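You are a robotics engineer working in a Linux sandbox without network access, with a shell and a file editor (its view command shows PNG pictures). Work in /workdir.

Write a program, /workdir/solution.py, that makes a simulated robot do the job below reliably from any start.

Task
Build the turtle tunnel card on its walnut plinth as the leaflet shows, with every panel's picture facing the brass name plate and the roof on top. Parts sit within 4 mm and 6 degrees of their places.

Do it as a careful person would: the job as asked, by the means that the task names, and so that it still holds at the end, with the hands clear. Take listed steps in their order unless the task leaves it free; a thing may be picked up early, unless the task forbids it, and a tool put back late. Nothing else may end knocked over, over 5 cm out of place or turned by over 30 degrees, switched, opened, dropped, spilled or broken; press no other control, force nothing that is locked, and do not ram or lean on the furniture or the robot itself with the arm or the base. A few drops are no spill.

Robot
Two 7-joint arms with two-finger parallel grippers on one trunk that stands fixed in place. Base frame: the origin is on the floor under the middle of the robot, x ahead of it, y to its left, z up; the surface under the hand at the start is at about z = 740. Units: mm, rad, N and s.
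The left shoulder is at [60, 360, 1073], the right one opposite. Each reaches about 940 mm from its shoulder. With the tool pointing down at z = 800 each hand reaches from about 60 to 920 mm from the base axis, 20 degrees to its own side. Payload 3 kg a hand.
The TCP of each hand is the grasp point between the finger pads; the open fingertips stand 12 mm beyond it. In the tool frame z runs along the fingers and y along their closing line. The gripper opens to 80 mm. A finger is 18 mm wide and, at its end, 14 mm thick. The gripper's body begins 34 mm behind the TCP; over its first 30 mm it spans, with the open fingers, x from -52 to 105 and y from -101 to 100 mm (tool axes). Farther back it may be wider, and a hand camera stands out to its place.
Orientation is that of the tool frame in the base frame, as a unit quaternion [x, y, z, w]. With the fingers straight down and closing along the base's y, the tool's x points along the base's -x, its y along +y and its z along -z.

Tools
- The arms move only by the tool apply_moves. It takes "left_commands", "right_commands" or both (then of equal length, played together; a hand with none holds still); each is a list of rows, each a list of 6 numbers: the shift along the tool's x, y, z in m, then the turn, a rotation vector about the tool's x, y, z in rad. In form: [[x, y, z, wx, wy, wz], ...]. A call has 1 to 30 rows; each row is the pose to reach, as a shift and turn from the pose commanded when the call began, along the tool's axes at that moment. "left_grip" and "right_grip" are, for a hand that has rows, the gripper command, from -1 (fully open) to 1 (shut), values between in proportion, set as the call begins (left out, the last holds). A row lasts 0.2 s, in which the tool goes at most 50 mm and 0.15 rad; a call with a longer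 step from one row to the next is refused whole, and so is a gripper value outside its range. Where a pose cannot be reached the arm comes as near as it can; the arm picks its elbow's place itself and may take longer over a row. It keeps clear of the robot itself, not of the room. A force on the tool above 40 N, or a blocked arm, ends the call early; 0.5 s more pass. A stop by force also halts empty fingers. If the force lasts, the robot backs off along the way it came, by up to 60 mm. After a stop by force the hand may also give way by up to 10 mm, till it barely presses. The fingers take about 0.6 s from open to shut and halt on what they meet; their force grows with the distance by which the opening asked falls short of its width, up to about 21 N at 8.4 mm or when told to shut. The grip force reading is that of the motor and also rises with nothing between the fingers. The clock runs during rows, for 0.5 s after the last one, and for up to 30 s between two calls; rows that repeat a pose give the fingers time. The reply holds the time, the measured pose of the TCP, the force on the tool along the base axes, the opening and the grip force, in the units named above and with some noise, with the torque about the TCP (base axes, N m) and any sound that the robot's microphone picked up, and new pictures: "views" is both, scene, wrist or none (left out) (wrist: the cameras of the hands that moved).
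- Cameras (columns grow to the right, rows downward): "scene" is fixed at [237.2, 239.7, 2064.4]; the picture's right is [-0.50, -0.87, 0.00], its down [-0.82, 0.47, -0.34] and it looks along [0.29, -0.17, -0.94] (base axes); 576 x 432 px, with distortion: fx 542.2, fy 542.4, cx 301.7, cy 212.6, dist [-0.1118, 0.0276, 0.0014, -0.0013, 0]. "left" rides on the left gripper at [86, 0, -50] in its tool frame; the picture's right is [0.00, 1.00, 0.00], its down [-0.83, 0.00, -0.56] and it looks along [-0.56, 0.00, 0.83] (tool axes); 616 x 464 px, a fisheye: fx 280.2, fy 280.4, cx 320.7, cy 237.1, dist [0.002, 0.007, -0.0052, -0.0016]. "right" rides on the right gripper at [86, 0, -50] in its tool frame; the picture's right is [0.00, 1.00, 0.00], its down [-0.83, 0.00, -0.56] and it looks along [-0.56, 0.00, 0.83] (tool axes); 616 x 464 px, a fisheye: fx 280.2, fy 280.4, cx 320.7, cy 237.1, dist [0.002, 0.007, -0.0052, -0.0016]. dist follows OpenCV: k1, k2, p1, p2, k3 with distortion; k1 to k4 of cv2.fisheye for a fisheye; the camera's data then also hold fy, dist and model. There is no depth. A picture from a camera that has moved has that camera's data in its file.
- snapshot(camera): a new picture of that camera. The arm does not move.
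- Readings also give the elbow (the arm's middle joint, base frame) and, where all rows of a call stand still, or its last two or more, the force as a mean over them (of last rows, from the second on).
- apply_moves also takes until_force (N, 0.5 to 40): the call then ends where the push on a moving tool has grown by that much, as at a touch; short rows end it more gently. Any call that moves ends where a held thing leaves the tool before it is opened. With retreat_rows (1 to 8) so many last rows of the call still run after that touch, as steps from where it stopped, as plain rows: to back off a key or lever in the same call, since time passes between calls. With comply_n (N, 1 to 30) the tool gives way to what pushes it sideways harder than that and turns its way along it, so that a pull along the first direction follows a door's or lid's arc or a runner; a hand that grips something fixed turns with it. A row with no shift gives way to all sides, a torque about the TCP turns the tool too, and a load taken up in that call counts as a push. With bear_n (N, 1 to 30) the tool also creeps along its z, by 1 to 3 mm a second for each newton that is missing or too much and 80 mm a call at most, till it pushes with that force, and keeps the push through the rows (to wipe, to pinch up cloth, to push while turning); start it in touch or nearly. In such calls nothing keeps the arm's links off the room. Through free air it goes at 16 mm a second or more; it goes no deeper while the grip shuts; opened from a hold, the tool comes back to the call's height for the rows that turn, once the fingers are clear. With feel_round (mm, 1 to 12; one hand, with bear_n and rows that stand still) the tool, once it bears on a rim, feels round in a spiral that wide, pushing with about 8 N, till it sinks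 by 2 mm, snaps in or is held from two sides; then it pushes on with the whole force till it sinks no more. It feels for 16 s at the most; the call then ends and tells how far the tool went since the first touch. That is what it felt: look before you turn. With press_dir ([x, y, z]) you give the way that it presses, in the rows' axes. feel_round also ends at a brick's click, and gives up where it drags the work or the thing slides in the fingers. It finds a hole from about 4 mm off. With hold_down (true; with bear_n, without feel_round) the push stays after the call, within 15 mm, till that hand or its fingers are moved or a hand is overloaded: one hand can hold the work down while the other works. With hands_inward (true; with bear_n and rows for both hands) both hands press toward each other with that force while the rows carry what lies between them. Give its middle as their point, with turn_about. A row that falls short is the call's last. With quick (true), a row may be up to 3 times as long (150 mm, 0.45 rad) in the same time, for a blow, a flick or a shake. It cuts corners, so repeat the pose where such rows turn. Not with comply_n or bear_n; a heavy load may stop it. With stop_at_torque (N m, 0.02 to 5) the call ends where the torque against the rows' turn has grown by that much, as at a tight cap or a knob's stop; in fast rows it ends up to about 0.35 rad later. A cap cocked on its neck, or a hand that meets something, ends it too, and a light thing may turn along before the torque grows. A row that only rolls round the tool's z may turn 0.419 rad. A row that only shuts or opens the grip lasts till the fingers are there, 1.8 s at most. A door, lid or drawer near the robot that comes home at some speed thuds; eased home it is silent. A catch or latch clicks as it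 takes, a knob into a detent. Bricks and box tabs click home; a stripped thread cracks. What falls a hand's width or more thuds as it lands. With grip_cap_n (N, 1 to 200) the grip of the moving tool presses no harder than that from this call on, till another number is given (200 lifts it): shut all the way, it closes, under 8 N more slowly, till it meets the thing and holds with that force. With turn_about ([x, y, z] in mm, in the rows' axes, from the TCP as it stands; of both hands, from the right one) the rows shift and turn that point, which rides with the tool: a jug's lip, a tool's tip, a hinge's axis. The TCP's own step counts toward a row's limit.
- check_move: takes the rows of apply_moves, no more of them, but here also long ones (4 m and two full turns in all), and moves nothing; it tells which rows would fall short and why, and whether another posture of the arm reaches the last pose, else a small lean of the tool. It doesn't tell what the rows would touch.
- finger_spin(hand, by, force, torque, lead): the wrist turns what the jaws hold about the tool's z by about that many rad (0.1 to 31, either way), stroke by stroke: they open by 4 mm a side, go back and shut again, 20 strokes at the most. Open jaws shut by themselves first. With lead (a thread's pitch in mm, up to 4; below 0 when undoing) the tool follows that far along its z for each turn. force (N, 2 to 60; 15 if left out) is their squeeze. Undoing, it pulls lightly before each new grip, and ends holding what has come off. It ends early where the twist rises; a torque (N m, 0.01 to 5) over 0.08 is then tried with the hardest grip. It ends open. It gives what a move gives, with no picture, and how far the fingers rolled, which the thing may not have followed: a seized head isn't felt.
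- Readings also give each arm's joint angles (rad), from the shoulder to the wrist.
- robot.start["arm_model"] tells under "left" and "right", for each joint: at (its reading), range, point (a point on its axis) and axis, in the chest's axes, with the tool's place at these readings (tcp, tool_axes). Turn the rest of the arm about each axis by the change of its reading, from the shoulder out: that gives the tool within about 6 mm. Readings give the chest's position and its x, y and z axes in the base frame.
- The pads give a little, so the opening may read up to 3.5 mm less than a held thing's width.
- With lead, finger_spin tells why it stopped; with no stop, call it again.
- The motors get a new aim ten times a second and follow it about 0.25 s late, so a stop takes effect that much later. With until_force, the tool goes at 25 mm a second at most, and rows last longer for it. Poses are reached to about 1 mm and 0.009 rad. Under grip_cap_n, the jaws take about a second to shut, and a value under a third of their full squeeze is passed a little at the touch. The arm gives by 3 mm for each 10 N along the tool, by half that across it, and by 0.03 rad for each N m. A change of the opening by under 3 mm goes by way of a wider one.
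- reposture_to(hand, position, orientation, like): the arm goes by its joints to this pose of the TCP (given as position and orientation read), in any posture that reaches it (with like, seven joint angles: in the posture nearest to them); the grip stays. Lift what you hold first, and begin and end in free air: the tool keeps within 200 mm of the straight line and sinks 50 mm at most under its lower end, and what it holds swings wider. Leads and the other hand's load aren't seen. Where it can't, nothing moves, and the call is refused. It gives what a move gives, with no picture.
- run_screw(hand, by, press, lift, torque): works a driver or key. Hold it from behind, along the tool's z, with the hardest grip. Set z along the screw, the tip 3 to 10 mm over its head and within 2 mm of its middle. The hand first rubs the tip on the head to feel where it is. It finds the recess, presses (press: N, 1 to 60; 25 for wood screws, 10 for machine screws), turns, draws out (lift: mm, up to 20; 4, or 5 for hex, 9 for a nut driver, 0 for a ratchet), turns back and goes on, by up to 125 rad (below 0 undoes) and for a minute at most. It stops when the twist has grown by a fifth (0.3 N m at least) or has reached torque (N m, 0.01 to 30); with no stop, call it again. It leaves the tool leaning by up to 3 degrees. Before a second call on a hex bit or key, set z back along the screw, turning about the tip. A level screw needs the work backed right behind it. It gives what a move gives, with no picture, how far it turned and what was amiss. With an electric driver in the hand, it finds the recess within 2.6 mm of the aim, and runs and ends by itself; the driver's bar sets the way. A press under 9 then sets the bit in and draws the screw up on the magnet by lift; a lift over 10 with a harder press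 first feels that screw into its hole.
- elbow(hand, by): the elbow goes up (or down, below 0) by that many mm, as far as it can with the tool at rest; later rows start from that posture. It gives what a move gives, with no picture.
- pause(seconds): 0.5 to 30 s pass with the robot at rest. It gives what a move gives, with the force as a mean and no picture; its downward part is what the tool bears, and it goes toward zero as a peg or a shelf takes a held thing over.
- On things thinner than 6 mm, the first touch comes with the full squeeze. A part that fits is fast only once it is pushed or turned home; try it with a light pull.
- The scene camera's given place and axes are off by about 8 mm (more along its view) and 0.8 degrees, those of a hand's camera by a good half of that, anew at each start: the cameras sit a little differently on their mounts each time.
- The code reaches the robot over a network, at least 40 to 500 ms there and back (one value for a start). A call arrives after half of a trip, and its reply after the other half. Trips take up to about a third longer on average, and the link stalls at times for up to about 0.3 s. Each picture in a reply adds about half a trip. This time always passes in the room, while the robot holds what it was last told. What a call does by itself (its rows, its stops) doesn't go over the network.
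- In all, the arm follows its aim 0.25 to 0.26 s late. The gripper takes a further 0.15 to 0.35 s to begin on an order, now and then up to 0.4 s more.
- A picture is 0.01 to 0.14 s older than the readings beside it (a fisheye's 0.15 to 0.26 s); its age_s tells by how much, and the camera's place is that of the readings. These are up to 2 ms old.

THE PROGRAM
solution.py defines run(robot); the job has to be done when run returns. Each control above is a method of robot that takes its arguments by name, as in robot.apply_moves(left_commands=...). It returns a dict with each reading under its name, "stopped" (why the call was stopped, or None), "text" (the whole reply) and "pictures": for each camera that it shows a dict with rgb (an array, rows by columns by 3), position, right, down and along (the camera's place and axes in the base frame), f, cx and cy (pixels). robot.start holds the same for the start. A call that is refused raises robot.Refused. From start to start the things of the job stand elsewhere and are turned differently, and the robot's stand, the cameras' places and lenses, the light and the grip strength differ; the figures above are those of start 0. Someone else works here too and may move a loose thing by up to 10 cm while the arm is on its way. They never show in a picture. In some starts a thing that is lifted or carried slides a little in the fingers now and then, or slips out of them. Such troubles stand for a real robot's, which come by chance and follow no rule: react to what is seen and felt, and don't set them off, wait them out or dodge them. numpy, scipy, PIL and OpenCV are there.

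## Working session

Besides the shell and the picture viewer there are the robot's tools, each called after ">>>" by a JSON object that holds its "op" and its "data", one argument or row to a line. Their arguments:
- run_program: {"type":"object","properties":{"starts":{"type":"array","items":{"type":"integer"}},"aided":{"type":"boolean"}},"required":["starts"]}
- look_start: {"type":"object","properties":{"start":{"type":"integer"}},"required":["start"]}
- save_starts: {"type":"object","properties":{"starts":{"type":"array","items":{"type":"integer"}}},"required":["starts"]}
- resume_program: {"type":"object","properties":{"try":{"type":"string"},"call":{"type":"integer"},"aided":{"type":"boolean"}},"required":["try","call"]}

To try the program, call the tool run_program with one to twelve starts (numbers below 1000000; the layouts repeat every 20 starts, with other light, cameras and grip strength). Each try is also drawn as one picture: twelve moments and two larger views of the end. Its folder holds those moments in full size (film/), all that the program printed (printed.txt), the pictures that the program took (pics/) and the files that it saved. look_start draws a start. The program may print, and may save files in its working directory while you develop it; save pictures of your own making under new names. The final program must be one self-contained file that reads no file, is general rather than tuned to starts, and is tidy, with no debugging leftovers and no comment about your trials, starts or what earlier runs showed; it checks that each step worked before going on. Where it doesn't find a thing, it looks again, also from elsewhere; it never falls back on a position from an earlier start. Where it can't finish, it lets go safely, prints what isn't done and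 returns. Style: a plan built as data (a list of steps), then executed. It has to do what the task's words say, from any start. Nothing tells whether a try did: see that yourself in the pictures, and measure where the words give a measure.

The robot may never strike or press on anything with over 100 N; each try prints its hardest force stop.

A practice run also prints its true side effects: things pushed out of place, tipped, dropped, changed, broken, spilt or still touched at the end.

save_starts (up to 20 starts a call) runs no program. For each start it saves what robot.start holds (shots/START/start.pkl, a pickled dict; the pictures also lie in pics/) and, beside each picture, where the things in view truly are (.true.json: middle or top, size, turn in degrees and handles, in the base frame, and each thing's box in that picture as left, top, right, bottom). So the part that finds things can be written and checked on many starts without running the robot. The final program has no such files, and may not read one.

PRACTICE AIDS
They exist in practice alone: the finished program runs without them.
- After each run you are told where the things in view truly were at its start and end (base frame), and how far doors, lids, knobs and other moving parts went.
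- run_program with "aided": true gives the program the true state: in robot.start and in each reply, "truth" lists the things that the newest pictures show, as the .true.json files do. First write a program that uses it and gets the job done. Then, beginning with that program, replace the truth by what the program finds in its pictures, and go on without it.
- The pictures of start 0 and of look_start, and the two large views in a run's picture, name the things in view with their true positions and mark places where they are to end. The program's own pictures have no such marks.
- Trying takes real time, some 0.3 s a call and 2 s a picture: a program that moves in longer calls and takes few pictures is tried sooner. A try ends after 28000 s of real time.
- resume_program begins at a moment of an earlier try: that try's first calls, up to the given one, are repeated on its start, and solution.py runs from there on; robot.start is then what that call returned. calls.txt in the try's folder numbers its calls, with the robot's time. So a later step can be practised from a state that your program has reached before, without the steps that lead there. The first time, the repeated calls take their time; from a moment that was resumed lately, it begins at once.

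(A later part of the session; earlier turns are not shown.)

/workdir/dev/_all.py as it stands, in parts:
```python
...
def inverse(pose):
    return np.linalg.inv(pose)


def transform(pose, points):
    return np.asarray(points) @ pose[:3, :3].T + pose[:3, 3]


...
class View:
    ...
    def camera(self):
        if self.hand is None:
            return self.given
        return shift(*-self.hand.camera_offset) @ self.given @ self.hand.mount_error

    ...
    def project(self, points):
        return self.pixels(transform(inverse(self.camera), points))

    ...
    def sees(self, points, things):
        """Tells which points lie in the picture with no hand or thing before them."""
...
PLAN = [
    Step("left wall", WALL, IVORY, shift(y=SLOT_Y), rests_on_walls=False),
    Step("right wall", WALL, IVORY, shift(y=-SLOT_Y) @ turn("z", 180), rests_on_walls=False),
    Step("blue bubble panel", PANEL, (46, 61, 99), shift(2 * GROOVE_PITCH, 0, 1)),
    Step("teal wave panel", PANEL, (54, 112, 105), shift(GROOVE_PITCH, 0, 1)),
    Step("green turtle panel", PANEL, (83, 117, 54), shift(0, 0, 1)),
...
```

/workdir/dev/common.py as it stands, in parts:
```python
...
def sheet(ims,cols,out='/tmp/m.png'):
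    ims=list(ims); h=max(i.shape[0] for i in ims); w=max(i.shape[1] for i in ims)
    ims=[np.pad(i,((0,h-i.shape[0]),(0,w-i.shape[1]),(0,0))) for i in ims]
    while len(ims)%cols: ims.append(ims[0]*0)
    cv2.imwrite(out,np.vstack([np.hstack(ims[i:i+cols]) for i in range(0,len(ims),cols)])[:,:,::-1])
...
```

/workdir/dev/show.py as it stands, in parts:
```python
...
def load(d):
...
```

```bash
cd /workdir; cat src/e_motion.py src/f_plan.py
```

```text
# ------------------------------------------------------------------ moving

DOWN = turn("y", 180)
CAMERA_PLACE = np.array([86.0, 0.0, -50.0])
CAMERA_AXIS = np.array([-0.562, 0.0, 0.827])
MOST_ROWS = 30
PLAIN_POSTURE = np.array([0.0, 0.4, 0.0, 1.9, 0.0, 0.85, 0.0])
POSTURE_PULL = 1e-5 * np.array([0.01, 0.01, 6.0, 0.01, 1.0, 0.01, 0.01])
LEAST_ELBOW_BEND, EASY_ELBOW_BEND = 0.55, 0.85


class Trouble(Exception):
    """Something did not go as it should."""


class Hand:
    """One arm: its readings, its kinematics, the pose that it was told last and its camera's calibration."""

    def __init__(self, side, start):
        self.side = side
        self.sign = 1 if side == "left" else -1
        model = {name: np.array(value) for name, value in start["arm_model"][side].items()}
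        chest = pose_from(start["chest position"], start["chest axes"])
        self.pivots, self.axes = transform(chest, model["point"]), model["axis"] @ chest[:3, :3].T
        self.first_joints, self.limits = model["at"], model["range"]
        self.mount_error = np.eye(4)
        self.camera_offset = np.zeros(3)
        self.read(start)
        self.first_tool = self.aim = self.tool
        self.aim_doubt = 1.0

    def read(self, reply):
        self.tool = shift(*reply[f"{self.side}_position"])
        self.tool[:3, :3] = Rotation.from_quat(reply[f"{self.side}_orientation"]).as_matrix()
        self.opening = reply[f"{self.side}_gripper_width"]
        self.force = np.array(reply.get(f"{self.side}_mean force", reply[f"{self.side}_contact_force"]))
        self.torque = np.array(reply[f"{self.side}_wrist_torque"])
        self.joints = np.array(reply[f"{self.side}_joint angles"])

    def chain(self, joints):
        """The tool's pose at these joint angles, and how it moves (m, rad) with each of them."""
        motion, pivots, axes = np.eye(4), [], []
        turns = Rotation.from_rotvec(self.axes * (joints - self.first_joints)[:, None]).as_matrix()
        for pivot, axis, rotation in zip(self.pivots, self.axes, turns):
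            pivots.append(transform(motion, pivot))
            axes.append(motion[:3, :3] @ axis)
            step = shift(*pivot - rotation @ pivot)
            step[:3, :3] = rotation
            motion = motion @ step
        tool = motion @ self.first_tool
        return tool, np.c_[np.cross(axes, tool[:3, 3] - pivots) / 1000, axes].T

    def posture(self, pose):
        """Joint angles for this pose with little twist in the arm, or None if it is out of reach."""
        plain = PLAIN_POSTURE.copy()
        plain[0] = np.radians(self.bearing(pose[:3, 3]))
        plain[6] = plain[0] - np.radians(self.swing(pose))
        joints, low, high = plain, self.limits[:, 0] + 0.1, self.limits[:, 1] - 0.1
        low[3] = LEAST_ELBOW_BEND
        for _ in range(25):
            tool, slopes = self.chain(joints)
            error = np.r_[(pose - tool)[:3, 3] / 1000, Rotation.from_matrix(pose[:3, :3] @ tool[:3, :3].T).as_rotvec()]
            step = np.linalg.solve(slopes.T @ slopes + np.diag(POSTURE_PULL),
                                   slopes.T @ error + POSTURE_PULL * (plain - joints))
            joints = np.clip(joints + step / max(1, np.abs(step).max() / 0.3), low, high)
            if np.abs(step).max() < 1e-3:
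                break
        return joints if np.linalg.norm(error) < 2e-3 else None

    def swing(self, pose):
        """Turn of the hand in degrees: 0 with its camera looking ahead, 90 looking inward."""
        return (-self.sign * (heading(pose @ turn("z", 90)) - 90) + 90) % 360 - 90

    def can_reach(self, pose):
        joints = self.posture(pose)
        return joints is not None and joints[3] > EASY_ELBOW_BEND and -50 < self.swing(pose) < 185

    def bearing(self, point):
        """Degrees by which the arm turns inward to point at this place."""
        x, y, _ = point - self.pivots[0]
        return -self.sign * np.degrees(np.arctan2(y, x))

    def viewpoint(self, target, swing, tilt, distance, lowest):
        """A pose within reach, no lower than lowest, from which the camera sees the target.

        The fingers tilt away from the shoulder, so that the forearm need not roll.
        """
        pose = shift(*target)
        for _ in range(4):
            bearing = self.bearing(pose[:3, 3])
            pointing = turn("z", -self.sign * bearing) @ turn("y", -tilt) @ turn("z", self.sign * (bearing - swing)) @ DOWN
            pose = shift(*target) @ pointing @ shift(*(-CAMERA_PLACE - distance * CAMERA_AXIS))
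        pose = at_height(pose, max(pose[2, 3], lowest))
        inward = shift(*0.02 * (self.pivots[0] - pose[:3, 3]) * (1, 1, 0))
        for _ in range(25):
            if self.can_reach(pose):
                return pose
            pose = inward @ pose
        raise Trouble(f"the {self.side} hand cannot get to where it would look from")


def trace(start, waypoints, pace):
    """Poses through the waypoints, at most pace mm apart, that start and end each leg gently."""
    poses = []
    for end in waypoints:
        distance, angle = gap(start, end)
        if max(distance, angle) < 0.01 and poses:
            continue
        count = max(1, int(np.ceil(max(distance / pace, angle / 7.0))))
        steps = np.array([0.5] + [1.0] * (count - 1) + [0.5]) if count > 1 else np.ones(1)
        poses += [between(start, end, share) for share in np.cumsum(steps) / steps.sum()]
        start = end
    return poses


class Arms:
    """Moves the hands and takes pictures."""

    def __init__(self, robot):
        self.robot = robot
        self.hands = [Hand(side, robot.start) for side in ("left", "right")]

    def other(self, hand):
        return self.hands[1 - self.hands.index(hand)]

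    def take_reply(self, hand, end, reply):
        """Reads the reply to a move to end. Returns why that was stopped, or None."""
        for each in self.hands:
            each.read(reply)
        hand.aim = end
        if reply["stopped"]:
            hand.aim, hand.aim_doubt = hand.tool, 4.0
        return reply["stopped"]

    def play(self, hand, poses, opening=None, **options):
        """One call along these poses. Returns why it was stopped, or None."""
        back = inverse(hand.aim)
        options[f"{hand.side}_commands"] = [(to_vector(back @ pose) * (1e-3, 1e-3, 1e-3, 1, 1, 1)).tolist() for pose in poses]
        if opening is not None:
            options[f"{hand.side}_grip"] = 1 - min(opening, 80) / 40
        hand.aim_doubt += gap(hand.aim, poses[-1])[0] / 300
        return self.take_reply(hand, poses[-1], self.robot.apply_moves(**options))

    def move(self, hand, waypoints, pace=30.0, opening=None):
        """Moves the hand through free air in straight lines."""
        poses = trace(hand.aim, waypoints, pace) + [waypoints[-1]]
        for first in range(0, len(poses), MOST_ROWS):
            stopped = self.play(hand, poses[first:first + MOST_ROWS], opening)
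            if stopped:
                raise Trouble(f"a move was stopped: {stopped}")
        distance, angle = gap(hand.aim, hand.tool)
        # The tool lands scattered about its aim, so each landing tells a little about where that is.
        hand.aim_doubt += 10 * (distance > 2.5)
        gain = hand.aim_doubt / (hand.aim_doubt + 1)
        hand.aim, hand.aim_doubt = between(hand.aim, hand.tool, gain), gain
        if distance > 6 or angle > 2.5:
            raise Trouble(f"the {hand.side} hand fell short of its aim")

    def travel(self, hand, end):
        """Moves the hand through free air by its joints, which keeps the arm untwisted, near a straight line."""
        joints = hand.posture(end)
        if joints is None:
            raise Trouble(f"the {hand.side} hand cannot reach far enough")
        middle = hand.chain((hand.joints + joints) / 2)[0]
        stray = middle[:3, 3] - (hand.aim + end)[:3, 3] / 2
        if gap(hand.aim, end)[0] > 80 and (stray[2] < -8 or np.linalg.norm(stray) > 40):
            self.travel(hand, shift(*-stray) @ middle)
            return self.travel(hand, end)
        try:
            reply = self.robot.reposture_to(hand=hand.side, position=end[:3, 3].tolist(), like=joints.tolist(),
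                                            orientation=Rotation.from_matrix(end[:3, :3]).as_quat().tolist())
        except self.robot.Refused:
            return self.move(hand, [end])
        hand.aim_doubt = 0.3
        stopped = self.take_reply(hand, end, reply)
        if stopped:
            raise Trouble(f"a move was stopped: {stopped}")

    def feel(self, hand, end, force, pace):
        """Moves straight to end, or till the push has grown by force. Tells whether something is in the way."""
        start, before = hand.aim, hand.force
        poses = trace(start, [end], max(pace, gap(start, end)[0] / (MOST_ROWS - 5)))
        stopped = self.play(hand, poses + [end] * 2, until_force=force)
        way = end[:3, 3] - start[:3, 3]
        if stopped:
            hand.aim = between(start, end, (hand.tool[:3, 3] - start[:3, 3]) @ way / (way @ way))
        return bool(stopped) or (before - hand.force) @ way / np.linalg.norm(way) > 0.7 * force

    def grip(self, hand, opening):
        self.play(hand, [hand.aim] * 3, opening)

    def look(self, hand):
        picture = self.robot.snapshot(camera=hand.side)["pictures"][hand.side]
        return View(picture, hand, [(each.tool, hand_boxes(each.opening)) for each in self.hands])


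# ------------------------------------------------------------------ the plan

@dataclass(frozen=True, eq=False)
class Kind:
    """How one kind of part stands before use, and how it is gripped and joined."""
    shape: Shape
    rest_height: float      # of its origin over the board
    stances: list           # the orientations that it may have there
    search_area: tuple      # how far about the plinth it is looked for
    search_step: float
    slack: np.ndarray       # how far a fit may move it from a guess
    grips: list             # (tool pose in the part's frame, width), the best first
    play: float             # how much wider than the part the fingers open to take it
    entry: float            # height over its place at which it starts to engage
    hover: float            # height over its place at which it clears the card
    symmetries: tuple = (np.eye(4),)


@dataclass(eq=False)
class Thing:
    name: str
    kind: Kind
    colour: tuple
    pose: np.ndarray = None

    @property
    def shape(self):
        return self.kind.shape


@dataclass(frozen=True, eq=False)
class Step:
    """Puts one part in its place, which is given in the plinth's frame."""
    name: str
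    kind: Kind
    colour: tuple
    place: np.ndarray
    rests_on_walls: bool = True


def both_ways(grips, width):
    return [(grip @ turn("z", half), width) for grip in grips for half in (0, 180)]


ACROSS = turn("z", 90) @ DOWN
PLINTH = Kind(plinth_shape(), PLINTH_HEIGHT, [turn("z", yaw) for yaw in span(45, 5)], (240, 400), 5.0,
              freedom(10, 10, 10, 0.01, 0.01, 5), [], 0, 0, 0)
WALL = Kind(wall_shape(), TENON_DEPTH, [turn("z", 0), turn("z", 180)], (130, 130), 2.5, freedom(4, 4, 1, 1, 1, 4),
            both_ways([shift(z=WALL_HEIGHT - 12) @ turn("y", -lean) @ DOWN for lean in (0, 10)], 12), 24, TENON_DEPTH, 40)
PANEL = Kind(panel_shape(), 0, [turn("y", lean) for lean in (-4, 0, 4)], (150, 330), 3.0, freedom(4, 4, 0.2, 0.1, 3, 3),
             both_ways([shift(0, side * offset, PANEL_HEIGHT - 4.5) @ turn("x", -side * lean) @ ACROSS
                        for offset, lean in ((0, 0), (0, 8), (12, 14), (25, 20), (30, 25)) for side in (1, -1)], 2),
             22, WALL_HEIGHT - 1, 108)
ROOF = Kind(roof_shape(), -4, [turn("z", yaw) for yaw in range(0, 180, 6)], (300, 450), 6.0, freedom(6, 6, 5, 6, 6, 5),
            both_ways([shift(z=20.5) @ turn("x", lean) @ ACROSS for lean in (0, 8, -8, 14, -14)], 13)
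            + both_ways([shift(z=20.5) @ DOWN], 48), 26, TAB_HEIGHT, 35,
            (turn("z", 0), turn("z", 180)))
WALNUT, IVORY = (118, 84, 66), (175, 163, 140)

PLAN = [
    Step("left wall", WALL, IVORY, shift(y=SLOT_Y), rests_on_walls=False),
    Step("right wall", WALL, IVORY, shift(y=-SLOT_Y) @ turn("z", 180), rests_on_walls=False),
    Step("blue bubble panel", PANEL, (46, 61, 99), shift(2 * GROOVE_PITCH, 0, 1)),
    Step("teal wave panel", PANEL, (54, 112, 105), shift(GROOVE_PITCH, 0, 1)),
    Step("green turtle panel", PANEL, (83, 117, 54), shift(0, 0, 1)),
    Step("pink coral panel", PANEL, (159, 92, 94), shift(-GROOVE_PITCH, 0, 1)),
    Step("cream window panel", PANEL, (154, 142, 110), shift(-2 * GROOVE_PITCH, 0, 1)),
    Step("roof", ROOF, WALNUT, shift(z=WALL_HEIGHT)),
]
```

```bash
cd /workdir; sed -n 1,330p src/g_builder.py
```

```text
# ------------------------------------------------------------------ the workbench as the robot knows it

SURE, CERTAIN = 0.6, 0.8
LOOK_HEIGHT = 135.0
GRIPPER_BODY = np.array([(-52, -101, -260), (105, 101, -34)], float)
ON_BOARD = freedom(1.5, 1.5, 0.01, 0.01, 0.01, 1)
IN_SLOT = freedom(0.7, 0.4, 0.1, 0.2, 0.1, 0.4)
UNKNOWN_MOUNT = freedom(5, 5, 8, 0.8, 0.8, 0.8)
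KNOWN_MOUNT = freedom(0.7, 0.7, 1, 0.2, 0.2, 0.2)
LOOKS = ((-20, 0), (40, -18), (90, 0), (150, 0))


class Bench:
    """Knows where the things are, looks for them, and gets the hands about among them."""

    def __init__(self, arms):
        self.arms, self.hands = arms, arms.hands
        self.plinth = Thing("plinth", PLINTH, WALNUT)
        self.parts = {step: Thing(step.name, step.kind, step.colour) for step in PLAN}
        self.things = [self.plinth, *self.parts.values()]
        self.built = []

    # ---- getting about

    def level(self, height):
        return TABLE_Z + BOARD_THICKNESS + PLINTH_HEIGHT + height

    def go(self, hand, end):
        """Takes the hand to end, passing over all things."""
        first, last = (at_height(pose, max(self.level(LOOK_HEIGHT), pose[2, 3])) for pose in (hand.aim, end))
        if first[2, 3] > hand.aim[2, 3] + 2:
            self.arms.move(hand, [first])
        if max(gap(hand.aim, last)) > 2:
            self.arms.travel(hand, last)
        if last[2, 3] > end[2, 3] + 2:
            self.arms.move(hand, [end])

    def park(self, hand):
        self.go(hand, shift(480, self.plinth.pose[1, 3] + hand.sign * 370, self.level(245)) @ DOWN)

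    def park_both(self):
        for hand in sorted(self.hands, key=lambda hand: hand.tool[2, 3]):
            self.park(hand)

    def look_from(self, hand, target, swing, tilt, distance):
        self.go(hand, hand.viewpoint(target, swing, tilt, distance, self.level(LOOK_HEIGHT)))
        return self.arms.look(hand)

    def watch_pose(self, hand):
        """From here the hand's camera sees the other hand work on the card."""
        return hand.viewpoint(transform(self.plinth.pose, (0, 0, 85)), 65, 40, 255, self.level(LOOK_HEIGHT))

    def is_watching(self, hand):
        return gap(hand.aim, self.watch_pose(hand))[0] < 20

    def watch(self, hand):
        if not self.is_watching(hand):
            self.arms.grip(hand, 80)
            self.go(hand, self.watch_pose(hand))

    def sideways(self, hand, pose):
        """How far this pose lies from the card toward the hand's own side."""
        return hand.sign * (pose[1, 3] - self.plinth.pose[1, 3])

    def is_clear(self, pose, boxes, part, margin=3):
        """Tells whether boxes at this pose keep off all things but the part."""
        for thing in self.things:
            if thing is not part and thing.pose is not None:
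                points = transform(inverse(pose) @ thing.pose, thing.shape.samples[:, :3])
                if any(np.all((points > low - margin) & (points < high + margin), axis=1).any() for low, high in boxes):
                    return False
        return True

    # ---- the card

    def set_plinth(self, pose):
        self.plinth.pose = pose
        for step in self.built:
            self.parts[step].pose = pose @ step.place

    def card(self):
        """The plinth and the walls in it, as one thing, and all things that may hide it."""
        shape, walls = plinth_shape(), [step for step in self.built if step.kind is WALL]
        for step in walls:
            shape.add(step.kind.shape, step.place)
        card = Thing("card", replace(PLINTH, shape=shape), WALNUT, self.plinth.pose)
        return card, [card] + [part for step, part in self.parts.items() if step not in walls]

    def place_of(self, step):
        """Where the step's part belongs, going by the walls as they stand once they are in."""
        if not step.rests_on_walls:
            return self.plinth.pose @ step.place
        x = step.place[0, 3]
        left, right = (transform(inverse(self.plinth.pose) @ self.parts[wall].pose, (side * x, 0, WALL_HEIGHT))
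                       for wall, side in zip(PLAN, (1, -1)))
        middle, across = (left + right) / 2, left - right
        yaw = np.degrees(np.arctan2(-across[0], across[1]))
        return self.plinth.pose @ shift(middle[0], middle[1], step.place[2, 3]) @ turn("z", yaw)

    def measure(self, part, guesses, loose):
        """Fits the part and the card together to pictures from both hands. Returns how well these bear that out."""
        views = [self.arms.look(hand) for hand in self.hands]
        walls = [self.parts[step] for step in self.built if step.kind is WALL]
        unknown = {self.plinth: ON_BOARD, part: loose, **dict.fromkeys(walls, IN_SLOT)}
        plinth, mounts, results = self.plinth.pose, [hand.mount_error for hand in self.hands], []
        for guess in guesses:
            self.set_plinth(plinth)
            part.pose = guess
            fit(unknown, views, self.things, NARROW, dict.fromkeys(self.hands, KNOWN_MOUNT))
            card, things = self.card()
            backing = support(part, views, things), support(card, views, things)
            results.append((backing, [thing.pose for thing in unknown]))
            for hand, mount in zip(self.hands, mounts):
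                hand.mount_error = mount
            if backing[0] > CERTAIN:
                break
        backing, poses = max(results, key=lambda result: result[0])
        for thing, pose in zip(unknown, poses):
            thing.pose = pose
        if min(backing) < SURE:
            self.set_plinth(plinth)
        return min(backing)

    # ---- finding things

    def find_plinth(self):
        """Looks from ever new places till the plinth is found. Returns the last pictures."""
        card, _ = self.card()
        poses = spread_poses(shift(660, 0, self.level(0)), *PLINTH.search_area, PLINTH.search_step, PLINTH.stances)
        for x, y in ((540, 230), (620, 150), (460, 150)):
            for hand in sorted(self.hands, key=lambda hand: hand.sign * hand.tool[1, 3]):
                self.go(hand, shift(x, hand.sign * y, self.level(275)) @ DOWN)
            views, results = [self.arms.look(hand) for hand in self.hands], []
            for view in views:
                guesses = [pose for pose, _ in likeliest(card, [view], poses, 3)]
                results.append((settle(card, guesses, PLINTH.slack, [view], [card]), card.pose))
            backing, pose = max(results, key=lambda result: result[0])
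            if backing > SURE:
                self.set_plinth(pose)
                return views
        raise Trouble("the plinth is not to be seen")

    def check_card(self):
        """Looks whether the card has moved, and finds it again if it has."""
        for attempt in range(2):
            views = []
            for hand in self.hands:
                self.park(self.arms.other(hand))
                views.append(self.look_from(hand, self.plinth.pose[:3, 3], 40, 15, 230))
            card, things = self.card()
            guesses = [card.pose] + [pose for pose, _ in likeliest(
                card, views, spread_poses(card.pose, 120, 120, 3, [turn("z", yaw) for yaw in span(30, 3)]), 4)]
            if settle(card, guesses, freedom(6, 6, 0.01, 0.01, 0.01, 4), views, things) > SURE:
                self.set_plinth(at_height(card.pose, self.plinth.pose[2, 3]))
                return
            if not attempt:
                self.find_plinth()
        raise Trouble("the card is not to be seen")

    def survey(self):
        """Finds the plinth, calibrates the hands' cameras on it, and finds the parts."""
        overview = self.find_plinth()
        close, wide, centre = [], list(overview), self.plinth.pose[:3, 3]
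        for hand in self.hands:
            self.park(self.arms.other(hand))
            offsets = []
            for swing, tilt in ((-35, 0), (30, 28), (60, -15), (125, 0)):
                close.append(self.look_from(hand, centre, swing, tilt, 200))
                offsets.append(close[-1].given[:3, 3] - transform(hand.tool, CAMERA_PLACE))
            hand.camera_offset = np.mean(offsets, axis=0)
            for swing, tilt, distance in ((40, 0, 300), (0, 15, 260)):
                wide.append(self.look_from(hand, centre + (0, hand.sign * 230, 0), swing, tilt, distance))
        mounts = dict.fromkeys(self.hands, UNKNOWN_MOUNT)
        fit({self.plinth: PLINTH.slack}, close, self.things, (24, 20, 16, 14) + WIDE, mounts)
        fit({self.plinth: PLINTH.slack}, close + wide, self.things, NARROW, mounts)
        if support(self.plinth, close, self.things) < SURE:
            raise Trouble("the pictures of the plinth do not agree")
        for step in PLAN:
            self.search(step, overview + close[0:2] + close[4:6] if step.kind is WALL else wide)

    def search(self, step, views):
        """Looks in the pictures for the part as it stands before use. Its pose is None if it is not there."""
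        part, kind = self.parts[step], step.kind
        centre = shift(0, 200 * np.sign(step.place[1, 3]), kind.rest_height - PLINTH_HEIGHT)
        poses = spread_poses(self.plinth.pose @ centre, *kind.search_area, kind.search_step, kind.stances)
        guesses = [pose for pose, _ in likeliest(part, views, poses[self.is_vacant(poses[:, :3, 3], part)], 3)]
        if settle(part, guesses, kind.slack, views, self.things) < SURE or not self.is_vacant(part.pose[None, :3, 3], part):
            part.pose = None

    def is_vacant(self, places, part):
        """Tells which places on the board no other thing stands on."""
        vacant = np.ones(len(places), bool)
        for thing in self.things:
            if thing is not part and thing.pose is not None:
                low, high = thing.shape.boxes[0]
                local = transform(inverse(thing.pose), places)
                vacant &= np.any((local < low - 12)[:, :2] | (local > high + 12)[:, :2], axis=1)
        return vacant

    def look_around(self, step):
        """Looks again for the card, and from ever more places for the step's part."""
        self.check_card()
        part, centre = self.parts[step], self.plinth.pose[:3, 3]
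        spots = [centre + (-20, side * 220, 0) for side in (-1, 1)] + [centre]
        if part.pose is not None:
            spots.insert(0, np.r_[part.pose[:2, 3], centre[2]])
        for spot in spots:
            hand = max(self.hands, key=lambda hand: self.sideways(hand, shift(*spot)))
            self.park(self.arms.other(hand))
            views = [self.look_from(hand, spot, swing, tilt, 240) for swing, tilt in LOOKS]
            part.pose = None
            self.search(step, views)
            if part.pose is None:
                self.hunt(step, views, spot)
            if part.pose is not None:
                return
        raise Trouble("the part is not to be seen")

    def hunt(self, step, views, spot):
        pass


# ------------------------------------------------------------------ building

TRIES = 4
IN_FINGERS = freedom(4, 0.05, 4, 0.05, 4, 0.05)
SLIDES = [shift(z=depth) @ turn("y", angle) for angle in (0, -7, 7, -14, 14) for depth in (0, 4, 8, 12)]
NUDGES = [(0, 0), (0, 0), (0, 0.9), (0, -0.9), (0.9, 0), (-0.9, 0), (0, 1.8), (0, -1.8)]


@dataclass
class Load:
    """A part in a hand."""
    hand: Hand
    part: Thing
    hold: np.ndarray        # the part's pose in the tool frame
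    width: float
    origin: np.ndarray      # where the part was taken from

    def is_held(self):
        return self.hand.opening > 0.6

    def tool_for(self, pose):
        return pose @ inverse(self.hold)


def squared(hold):
    """The hold as the pads make it: they centre the part and turn it flat against them."""
    axis = np.argmax(np.abs(hold[1, :3]))
    twist = np.cross(hold[:3, axis] * np.sign(hold[1, axis]), AXES[1])
    hold = from_vector(np.r_[0, 0, 0, twist]) @ hold
    return shift(y=-hold[1, 3]) @ hold


class Builder:
    """Carries out the plan, step by step."""

    def __init__(self, robot):
        self.arms = Arms(robot)
        self.bench = Bench(self.arms)
        self.load = None

    def choose_grip(self, step):
        """(hand, grip, width, symmetry) that serves both where the part is and at its place."""
        bench = self.bench
        part, place = bench.parts[step], bench.place_of(step)
        for hand in sorted(bench.hands, key=lambda hand: -bench.sideways(hand, part.pose)):
            for (grip, width), symmetry in product(step.kind.grips, step.kind.symmetries):
                start, end = part.pose @ grip, place @ symmetry @ grip
                poses = start, at_height(start, bench.level(LOOK_HEIGHT + 30)), end, shift(z=step.kind.hover) @ end
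                if (hand.swing(end) < 135 and all(map(hand.can_reach, poses))
                        and all(bench.is_clear(pose, [GRIPPER_BODY], part) for pose in (start, end))):
                    return hand, grip, width, symmetry
        raise Trouble("no grip reaches both the part and its place")

    def take(self, step):
        """Looks closely at the part and picks it up. Returns the symmetry to place it with."""
        arms, bench = self.arms, self.bench
        part = bench.parts[step]
        hand, grip, width, symmetry = self.choose_grip(step)
        other = arms.other(hand)
        has_room = bench.sideways(hand, part.pose) > 100
        if not (has_room and bench.is_watching(other)):
            bench.park(other)
        views = [bench.look_from(hand, transform(part.pose, part.shape.boxes[0].mean(axis=0)), 35, 10, 200)]
        if has_room:
            bench.watch(other)
        over = part.pose @ shift(z=35) @ grip
        high = max(over[2, 3], bench.level(LOOK_HEIGHT))
        bench.go(hand, shift(-45, hand.sign * 25) @ at_height(over, high))
        arms.grip(hand, width + step.kind.play)
        views.append(arms.look(hand))
        if settle(part, [part.pose], step.kind.slack * (0.5, 0.5, 1, 1, 0.5, 0.5), views, bench.things, NARROW) < SURE:
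            raise Trouble("the part is not where it was")
        over = part.pose @ shift(z=35) @ grip
        arms.move(hand, [at_height(over, high), over])
        if arms.feel(hand, part.pose @ grip, 6, 4):
            raise Trouble("the fingers met something on the way to the part")
        arms.grip(hand, 0)
        if not max(0.5, width - 3.5) < hand.opening < width + 2:
            raise Trouble("the fingers did not close on the part")
        self.load = Load(hand, part, squared(inverse(hand.tool) @ part.pose), hand.opening, part.pose)
        arms.move(hand, [part.pose @ shift(z=25) @ grip], pace=8)
        return symmetry

    def carry(self, pose):
        """Lifts the load clear of all things and brings it to this pose."""
        hand, end = self.load.hand, self.load.tool_for(pose)
        high = max(end[2, 3], hand.aim[2, 3], self.bench.level(LOOK_HEIGHT))
        self.arms.move(hand, [at_height(hand.aim, high), at_height(end, high), end])

    def measure_load(self):
        """Sees how the part sits in the fingers, in which it may have slid, and where the card is."""
        load = self.load
        tool, axes = load.hand.tool, np.abs(load.hold[:3, :3].T)
        if not load.is_held():
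            raise Trouble("the part has left the fingers")
        loose = np.r_[axes @ IN_FINGERS[:3], axes @ IN_FINGERS[3:]]
        if self.bench.measure(load.part, [tool @ slide @ load.hold for slide in SLIDES], loose) < SURE:
            raise Trouble("the part or the card is not as it should be")
        load.hold = squared(inverse(tool) @ load.part.pose)

    def insert(self, step, symmetry):
        """Lowers the load into its place, lifting it and aiming anew whenever it catches."""
        def tool_over(height, nudge=(0, 0)):
            return self.load.tool_for(self.bench.place_of(step) @ shift(*nudge, height) @ symmetry)

        arms, hand, entry = self.arms, self.load.hand, step.kind.entry
```

```bash
cd /workdir; sed -n 330,800p src/g_builder.py
```

```text
        arms, hand, entry = self.arms, self.load.hand, step.kind.entry
        self.carry(self.bench.place_of(step) @ shift(z=step.kind.hover) @ symmetry)
        self.bench.watch(arms.other(hand))
        self.measure_load()
        for nudge in NUDGES:
            arms.move(hand, [tool_over(entry + 6)], pace=10)
            self.measure_load()
            arms.move(hand, [tool_over(entry + 2.5, nudge)])
            for height, force, pace, aside in ((entry - 5, 5, 1, nudge), (min(entry - 6, 6), 6, 4, (0, 0)), (-2, 4, 1.5, (0, 0))):
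                if arms.feel(hand, tool_over(height, aside), force, pace):
                    break
            if not self.load.is_held():
                raise Trouble("the part has left the fingers")
            if hand.tool[2, 3] - tool_over(0)[2, 3] < 2.5:
                return
        raise Trouble("the part does not go in")

    def release(self):
        """Opens the fingers just enough, and draws them straight up."""
        hand, width = self.load.hand, self.load.width
        self.arms.grip(hand, width + 3.6)
        self.load = None
        self.arms.move(hand, [shift(z=30) @ hand.aim], pace=8)
        self.arms.move(hand, [at_height(hand.aim, self.bench.level(LOOK_HEIGHT + 20))], opening=40)

    def put_back(self):
        """Sets the load down where it came from."""
        load, arms = self.load, self.arms
        over = load.tool_for(load.origin @ shift(z=50))
        high = self.bench.level(LOOK_HEIGHT + 70)
        arms.move(load.hand, [at_height(load.hand.aim, high)], pace=8)
        arms.move(load.hand, [at_height(over, high), over])
        arms.feel(load.hand, load.tool_for(load.origin @ shift(z=-1)), 4, 2)
        self.release()

    def is_in_place(self, step):
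        place = self.bench.plinth.pose @ step.place
        gaps = [gap(self.bench.parts[step].pose, place @ symmetry) for symmetry in step.kind.symmetries]
        return any(distance < 3 and angle < 4 for distance, angle in gaps)

    def join(self, step):
        bench = self.bench
        symmetry = self.take(step)
        self.insert(step, symmetry)
        self.release()
        backing = bench.measure(bench.parts[step], [bench.place_of(step) @ symmetry], freedom(1, 1, 1, 1, 1, 1))
        if backing < SURE or not self.is_in_place(step):
            raise Trouble("the part is not in its place")

    def free_hands(self):
        """Leaves both hands empty and open."""
        if self.load is not None and self.load.is_held():
            try:
                self.put_back()
            except Trouble as trouble:
                print(f"While putting the {self.load.part.name if self.load else 'part'} back: {trouble}.")
        if self.load is not None:
            self.release()
        self.bench.park_both()
        for hand in self.arms.hands:
            self.arms.grip(hand, 80)

    def carry_out(self, step):
        bench = self.bench
        for attempt in range(TRIES):
            try:
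                if attempt or bench.parts[step].pose is None:
                    bench.look_around(step)
                if not self.is_in_place(step):
                    self.join(step)
                bench.built.append(step)
                return
            except Trouble as trouble:
                print(f"{step.name}: {trouble}.")
                self.free_hands()
        raise Trouble(f"the {step.name} could not be placed")

    def build(self, plan):
        self.bench.survey()
        for step in plan:
            self.carry_out(step)
        self.bench.park_both()


def run(robot):
    builder = Builder(robot)
    try:
        builder.build(PLAN)
    except Trouble as trouble:
        missing = [step.name for step in PLAN if step not in builder.bench.built]
        print(f"Stopped, as {trouble}. Not in place: {', '.join(missing) or 'nothing'}.")
```

```bash
cd /workdir; cat dev/rec.py dev/resume.py dev/common.py dev/show.py dev/sumry.py dev/x14.py dev/x15.py; ls runs | tail -40
```

```text
# ---- development recorder
import pickle as _pk, time as _tm, os as _os
_B=[None]; _R=[None]
def _pv(T): return np.r_[T[:3,3],Rotation.from_matrix(T[:3,:3]).as_euler('xyz',degrees=True)]
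def _rel(t):
    if t.pose is None: return None
    p=_B[0].plinth
    return _pv(t.pose if t is p or p.pose is None or t.name=='card' else inverse(p.pose)@t.pose)
class _Rec:
    def __init__(s,robot):
        s._r=robot; s.start=robot.start; s.Refused=robot.Refused; s._f=open('log.pkl','wb'); _pk.dump(('start',{},robot.start),s._f); s.last=robot.start; s.n=0; s.t=0
    def __getattr__(s,name):
        def call(**kw):
            try: r=getattr(s._r,name)(**kw)
            except s.Refused as e:
                print(f'   [{s.n}] TROUBLE refused',name,kw.get('hand'),str(e)[:200]); raise
            s.n+=1
            b=_B[0]
            r['_state']=dict(things={t.name:t.pose for t in b.things},hands=[(h.mount_error,h.camera_offset,h.aim) for h in b.hands],built=len(b.built)) if b else None
            _pk.dump((name,kw,r),s._f); s._f.flush(); s.last=r; s.t=r.get('t',s.t)
            sd='left' if 'left_commands' in kw or kw.get('hand')=='left' else 'right'
            if 'until_force' in kw or 'bear_n' in kw or (r.get('stopped')) or kw.get(sd+'_grip')==1:
                print(f'   [{s.n} t={s.t}] {sd} at',np.array(r[sd+'_position']),'F',np.array(r[sd+'_contact_force']),'w',r[sd+'_gripper_width'],'STOP '+r['stopped'][:90] if r.get('stopped') else '')
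            for l in r.get('text','').split('\n'):
                if any(w in l for w in ('sound','heard','thud','click','out of reach','would meet')): print(f'   [{s.n}] NOTE:',l[:200])
            return r
        return call
_settle=settle
def settle(thing,guesses,*a,**k):
    b=_settle(thing,guesses,*a,**k)
    print(f'   [{_R[0].n}] settle {thing.name[:10]:10s}',_rel(thing),f'sup {b:.2f}','moved',np.array(gap(guesses[0],thing.pose)))
    return b
_meas=Bench.measure
def _m(s,part,guesses,*a,**k):
    p0=guesses[0]; b=_meas(s,part,guesses,*a,**k)
    print(f'   [{_R[0].n}] measure {part.name[:10]:10s}',_rel(part),f'sup {b:.2f}','moved',np.array(gap(p0,part.pose)),'plinth',_pv(s.plinth.pose)[[0,1,5]]); return b
Bench.measure=_m
_binit=Bench.__init__
def _init(s,*a): _binit(s,*a); _B[0]=s
Bench.__init__=_init
_cg=Builder.choose_grip
def _choose(s,step,*a,**k):
    r=_cg(s,step,*a,**k); print(f'== {step.name} [{_R[0].n} t={_R[0].t} cpu={_tm.process_time():.0f}]',r[0].side,_pv(r[1])); return r
Builder.choose_grip=_choose
_tinit=Trouble.__init__
def _ti(s,*a): print(f'   [{_R[0].n}] TROUBLE',*a); Exception.__init__(s,*a)
Trouble.__init__=_ti
_run=run
def run(robot):
    np.set_printoptions(suppress=True,linewidth=170,precision=2)
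    _R[0]=_Rec(robot)
    import sys,io
    out=sys.stdout; f=open('trace.txt','w'); sys.stdout=f
    try: _run(_R[0])
    except Exception as e:
        import traceback; print(traceback.format_exc()); print('Stopped CRASH',repr(e)[:100])
    finally:
        sys.stdout=out; f.close()
        for l in open('trace.txt'):
            if 'TROUBLE' in l or l.startswith('Stopped') or l.startswith('SAY'): print(l.strip()[:170 if l.startswith('SAY') else 110])


# ---- development: restore a builder from a recorded try
def _readlog(d):
    out=[]; f=open(f'/workdir/runs/{d}/log.pkl','rb')
    while True:
        try: out.append(_pk.load(f))
        except EOFError: return out
def restore(robot,d,call):
    log=_readlog(d); now=robot.start
    robot.start=log[0][2]; _pk.dump(('start0',{},log[0][2]),open('start0.pkl','wb'))
    builder=Builder(robot); b=builder.bench; st=log[call][2]['_state']
    for t in b.things: t.pose=st['things'][t.name]
    b.built[:]=PLAN[:st['built']]
    last=robot.pause(seconds=0.5)
    for h,x in zip(b.hands,st['hands']):
        h.mount_error,h.camera_offset=x[:2]; h.read(last); h.aim=h.tool; h.aim_doubt=4
    return builder
def tr(name):
    for t in _R[0].last.get('truth',[]):
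        if name in t['name']: return t
def say(builder,hand,name,tag=''):
    h=hand; print('SAY',tag,'tool',_pv(h.tool),'F',h.force,'w',h.opening)
def peek(builder,hand,name,tag=''):
    builder.arms.look(hand); t=tr(name)
    print('SAY',tag,f'[{_R[0].n}]',t and (t['centre'],t['yaw'],t['tilt'],t['foot_top_z']))
import sys,pickle,glob
src=''.join(open(f).read() for f in sorted(glob.glob('/workdir/src/*.py')))
exec(compile(src,'/workdir/dev/_all.py','exec'),globals()); open('/workdir/dev/_all.py','w').write(src)
np.set_printoptions(suppress=True,linewidth=170,precision=2)
def draw(view,things,allthings=None,s=2,crop=None):
    im=cv2.resize(view.picture['rgb'],None,fx=s,fy=s,interpolation=cv2.INTER_CUBIC)
    for t in things:
        if t.pose is None: continue
        sm=view.edge_samples(t,allthings or things)
        if not len(sm): continue
        f,o,n=view.find_edges(t.pose,sm,2)
        for u,g in zip(view.project(transform(t.pose,sm[:,:3])),f&(abs(o)<1)):
            cv2.circle(im,tuple(np.round(((u+.5)*s-.5)*8).astype(int)),9,(0,255,0) if g else (255,0,0),-1,cv2.LINE_AA,3)
    if crop: im=im[crop[1]*s:crop[3]*s,crop[0]*s:crop[2]*s]
    return im[::-1,::-1] if view.hand else im
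def sheet(ims,cols,out='/tmp/m.png'):
    ims=list(ims); h=max(i.shape[0] for i in ims); w=max(i.shape[1] for i in ims)
    ims=[np.pad(i,((0,h-i.shape[0]),(0,w-i.shape[1]),(0,0))) for i in ims]
    while len(ims)%cols: ims.append(ims[0]*0)
    cv2.imwrite(out,np.vstack([np.hstack(ims[i:i+cols]) for i in range(0,len(ims),cols)])[:,:,::-1])
def pv(T): v=to_vector(T); return np.r_[v[:3],Rotation.from_matrix(T[:3,:3]).as_euler('xyz',degrees=True)]
def readlog(d):
    out=[]; f=open(f'/workdir/runs/{d}/log.pkl','rb')
    while True:
        try: out.append(pickle.load(f))
        except EOFError: return out
class Fake:
    def __init__(s,start): s.start=start
def logviews(d):
    log=readlog(d); arms=Arms(Fake(log[0][2])); vs=[]
    for i,(n,kw,r) in enumerate(log[1:],1):
        if 'left_position' in r:
            for h in arms.hands: h.read(r)
        if n=='snapshot':
            h={'left':arms.hands[0],'right':arms.hands[1]}.get(kw['camera'])
            v=View(r['pictures'][kw['camera']],h,[(x.tool,hand_boxes(x.opening)) for x in arms.hands]); v.tool=h.tool if h else None; v.call=i; v.truth=r.get('truth'); vs.append(v)
    return arms,vs
class T:
    def __init__(s,shape,pose,name=''): s.shape=shape; s.pose=pose; s.name=name
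from common import *
def load(d):
    log=readlog(d); arms=Arms(Fake(log[0][2])); vs={}
    kinds={s.name:s for s in PLAN}
    for i,(n,kw,r) in enumerate(log[1:],1):
        if 'left_position' in r:
            for h in arms.hands: h.read(r)
        if n=='snapshot':
            h={'left':arms.hands[0],'right':arms.hands[1]}.get(kw['camera'])
            v=View(r['pictures'][kw['camera']],h,[(x.tool,hand_boxes(x.opening)) for x in arms.hands]); v.tool=h.tool if h else None; v.call=i; v.truth=r.get('truth'); vs[i]=v
            v.tools=[x.tool for x in arms.hands]
    st=log[-1][2]['_state']
    for h,x in zip(arms.hands,st['hands']): h.mount_error,h.camera_offset=x[:2]
    def things(i):
        st=log[min(i,len(log)-1)][2]['_state']['things']
        return [Thing(n,PLINTH,WALNUT,p) if n=='plinth' else Thing(n,kinds[n].kind,kinds[n].colour,p) for n,p in st.items()]
    return log,arms,vs,things
if __name__=='__main__':
    log,arms,vs,things=load(sys.argv[1]); ims=[]
    plain='-p' in sys.argv
    for a in [a for a in sys.argv[2:] if a!='-p']:
        i=int(a); 
        if i not in vs: print('no view',i,sorted(vs)); continue
        j=i
        while j in vs: j+=1
        th=things(j)
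        im=np.ascontiguousarray(draw(vs[i],[] if plain else th,th,s=1 if len(sys.argv)>7 else 2)); cv2.putText(im,a,(5,20),0,.7,(255,255,0),2); ims.append(im)
    sheet(ims,3 if len(sys.argv)>7 else 2)
import sys,re,glob
for d in sorted(glob.glob(f'/workdir/runs/{sys.argv[1]}_*')):
    L=open(d+'/trace.txt').read().split('\n'); cur=None; out=[]; n=0; sup=[]
    for l in L:
        if l.startswith('=='):
            if cur: out.append(f'{cur}{n-3 or ""}')
            cur=l.split()[1][:3]; n=0
        if ' measure ' in l:
            n+=1; m=re.search(r'sup (\S+) moved \[ *(\S+) +([^\] ]+)',l); sup.append(float(m[1]))
            if float(m[2])>2.5 or float(m[3])>2: out.append(f'<{l.split()[0]}{m[2]},{m[3]}>')
    out.append(f'{cur}{n-3 or ""}')
    print(d.split('/')[-1],' '.join(out),'minsup',min(sup or [0]))
def hook(frame,u,w,theta,opening,roll=0):
    return frame@shift(u,0,w)@turn('x',roll)@turn('y',theta)@shift(-opening/2,0,12)@turn('z',-90)@DOWN
def scoop(B,TH,op,w0,ground,cap):
    b=B.bench; A=B.arms; L,R=b.hands
    t=tr('green'); Lp=110
    F=shift(t['centre'][0],t['centre'][1],ground)@turn('z',t['yaw']+180)@shift(-55)
    th=np.radians(TH); face=(758-ground-w0)*np.tan(th)
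    s=hook(F,Lp-face+4,w0,TH,op)
    b.go(L,shift(z=30)@s); A.grip(L,op)
    print('SAY',TH,A.feel(L,s,3,3)); say(B,L,'green','down')
    s=hook(F,Lp-face-1,w0,TH,op)
    print('SAY',A.feel(L,s,3,2)); say(B,L,'green','in')
    A.play(L,[L.aim]*8,0,grip_cap_n=cap); say(B,L,'','closed'); peek(B,L,'green')
    s=L.aim
    for a,z in ((0,5),(5,15),(15,35),(35,60)):
        st=A.play(L,[shift(0,Lp*(np.cos(p)-1),Lp*np.sin(p))@s for p in np.radians(np.linspace(a,z,8)[1:])],until_force=15)
        say(B,L,'',f'{z} {str(st)[:60]}'); peek(B,L,'green')
        if L.opening<0.5: break
def _run(robot):
    B=restore(robot,'015_start14',182); b=B.bench; A=B.arms; L,R=b.hands
    A.play(L,trace(L.aim,[shift(z=40)@L.aim],10)); peek(B,L,'green')
    scoop(B,28,26,11,740,200)
def hook(frame,u,w,theta,opening,roll=0,flip=0):
    return frame@shift(u,0,w)@turn('x',roll)@turn('y',theta)@shift(-opening/2,0,12)@turn('z',-90+flip)@DOWN
def scoop(B,name,TH,op,w0,ground,flip,side):
    b=B.bench; A=B.arms; L,R=b.hands
    t=tr(name); Lp=110
    F=shift(t['centre'][0],t['centre'][1],ground)@turn('z',t['yaw']+180)@shift(-55,side)
    th=np.radians(TH); face=(758-ground-w0)*np.tan(th)
    s=hook(F,Lp-face+4,w0,TH,op,0,flip)
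    b.go(L,shift(z=90)@s); A.grip(L,op)
    print('SAY',TH,A.feel(L,s,3,5)); say(B,L,'green','down')
    s=at_height(hook(F,Lp-face-1,w0,TH,op,0,flip),L.aim[2,3])
    print('SAY',A.feel(L,s,3,2)); say(B,L,'green','in')
    A.play(L,[L.aim]*8,0); say(B,L,'','closed'); peek(B,L,name)
    s=L.aim
    for a,z in ((0,5),(5,15),(15,35),(35,55),(55,73)):
        st=A.play(L,[shift(0,Lp*(np.cos(p)-1),Lp*np.sin(p))@s for p in np.radians(np.linspace(a,z,8)[1:])],until_force=15)
        say(B,L,'',f'{z} {str(st)[:60]}'); peek(B,L,name)
        if L.opening<0.5: break
def _run(robot):
    B=restore(robot,'012_start14',114); b=B.bench; A=B.arms; L,R=b.hands
    b.park(R); b.look_from(L,np.array([640,202,755.]),150,0,220); peek(B,L,'blue')
    scoop(B,'blue',17,24,4.6,751,180,-5)
011_start15
011_start3
012_start10
012_start11
012_start12
012_start13
012_start14
012_start16
012_start17
012_start18
012_start19
012_start3
012_start6
012_start9
014_start12
015_start14
015_start16
015_start18
015_start20
015_start21
015_start22
015_start23
015_start24
016_start14
017_start14
018_start14
019_start14
020_start14
021_start14
022_start14
023_start14
024_start14
025_start14
026_start14
027_start14
028_start14
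029_start14
030_start14
031_start14
032_start14
```

```bash
cd /workdir/dev; cat > t20.py <<'E'
from show import *
log,arms,vs,things=load('015_start16')
print(sorted(vs))
# rectified front and back views of each panel from the best pictures
ims=[]
for step in PLAN[2:7]:
    best=[]
    for i,v in vs.items():
        th=things(i+1); p=[t for t in th if t.name==step.name][0]
        p0=[t for t in things(60) if t.name==step.name][0]
        P=p.pose if p.pose is not None else p0.pose
        if P is None: continue
        c=transform(inverse(P),v.camera[:3,3])-np.array([0,0,40]); d=np.linalg.norm(c)
        yy,zz=np.meshgrid(np.linspace(50,-50,6),np.linspace(15,75,4))
        pts=transform(P,np.c_[np.full(yy.size,-1.5*np.sign(-c[0])),yy.ravel(),zz.ravel()])
        others=[t for t in (th if p.pose is not None else things(60)) if t.name!=step.name]
        vis=v.sees(pts,others).mean()
        best.append((vis**3*(-c[0])/d**3,i,P))
    best.sort(key=lambda x:-x[0])
    for _,i,P in best[:2]:
        yy,zz=np.meshgrid(np.arange(62,-62,-0.25),np.arange(86,-6,-0.25))
        px=vs[i].project(transform(P,np.c_[np.full(yy.size,-1.),yy.ravel(),zz.ravel()])).reshape(*yy.shape,2).astype(np.float32)
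        im=cv2.remap(vs[i].picture['rgb'],px,None,cv2.INTER_CUBIC); cv2.putText(im,str(i),(5,20),0,.7,(255,255,0),2); ims.append(im)
sheet(ims,4)
E
python t20.py
```

```text
[3, 4, 7, 9, 11, 13, 15, 17, 21, 23, 26, 28, 30, 32, 35, 41, 47, 48, 50, 51, 59, 60, 64, 69, 75, 76, 78, 79, 87, 88, 92, 98, 104, 105, 107, 108, 116, 117, 121, 126, 132, 133, 135, 136, 144, 145, 149, 155, 161, 162, 164, 165, 173, 174, 176, 179, 185, 186, 188, 189, 197, 198, 202, 207, 213, 214, 216, 217, 225, 226, 228, 231, 237, 238, 240, 241, 249, 250]
```

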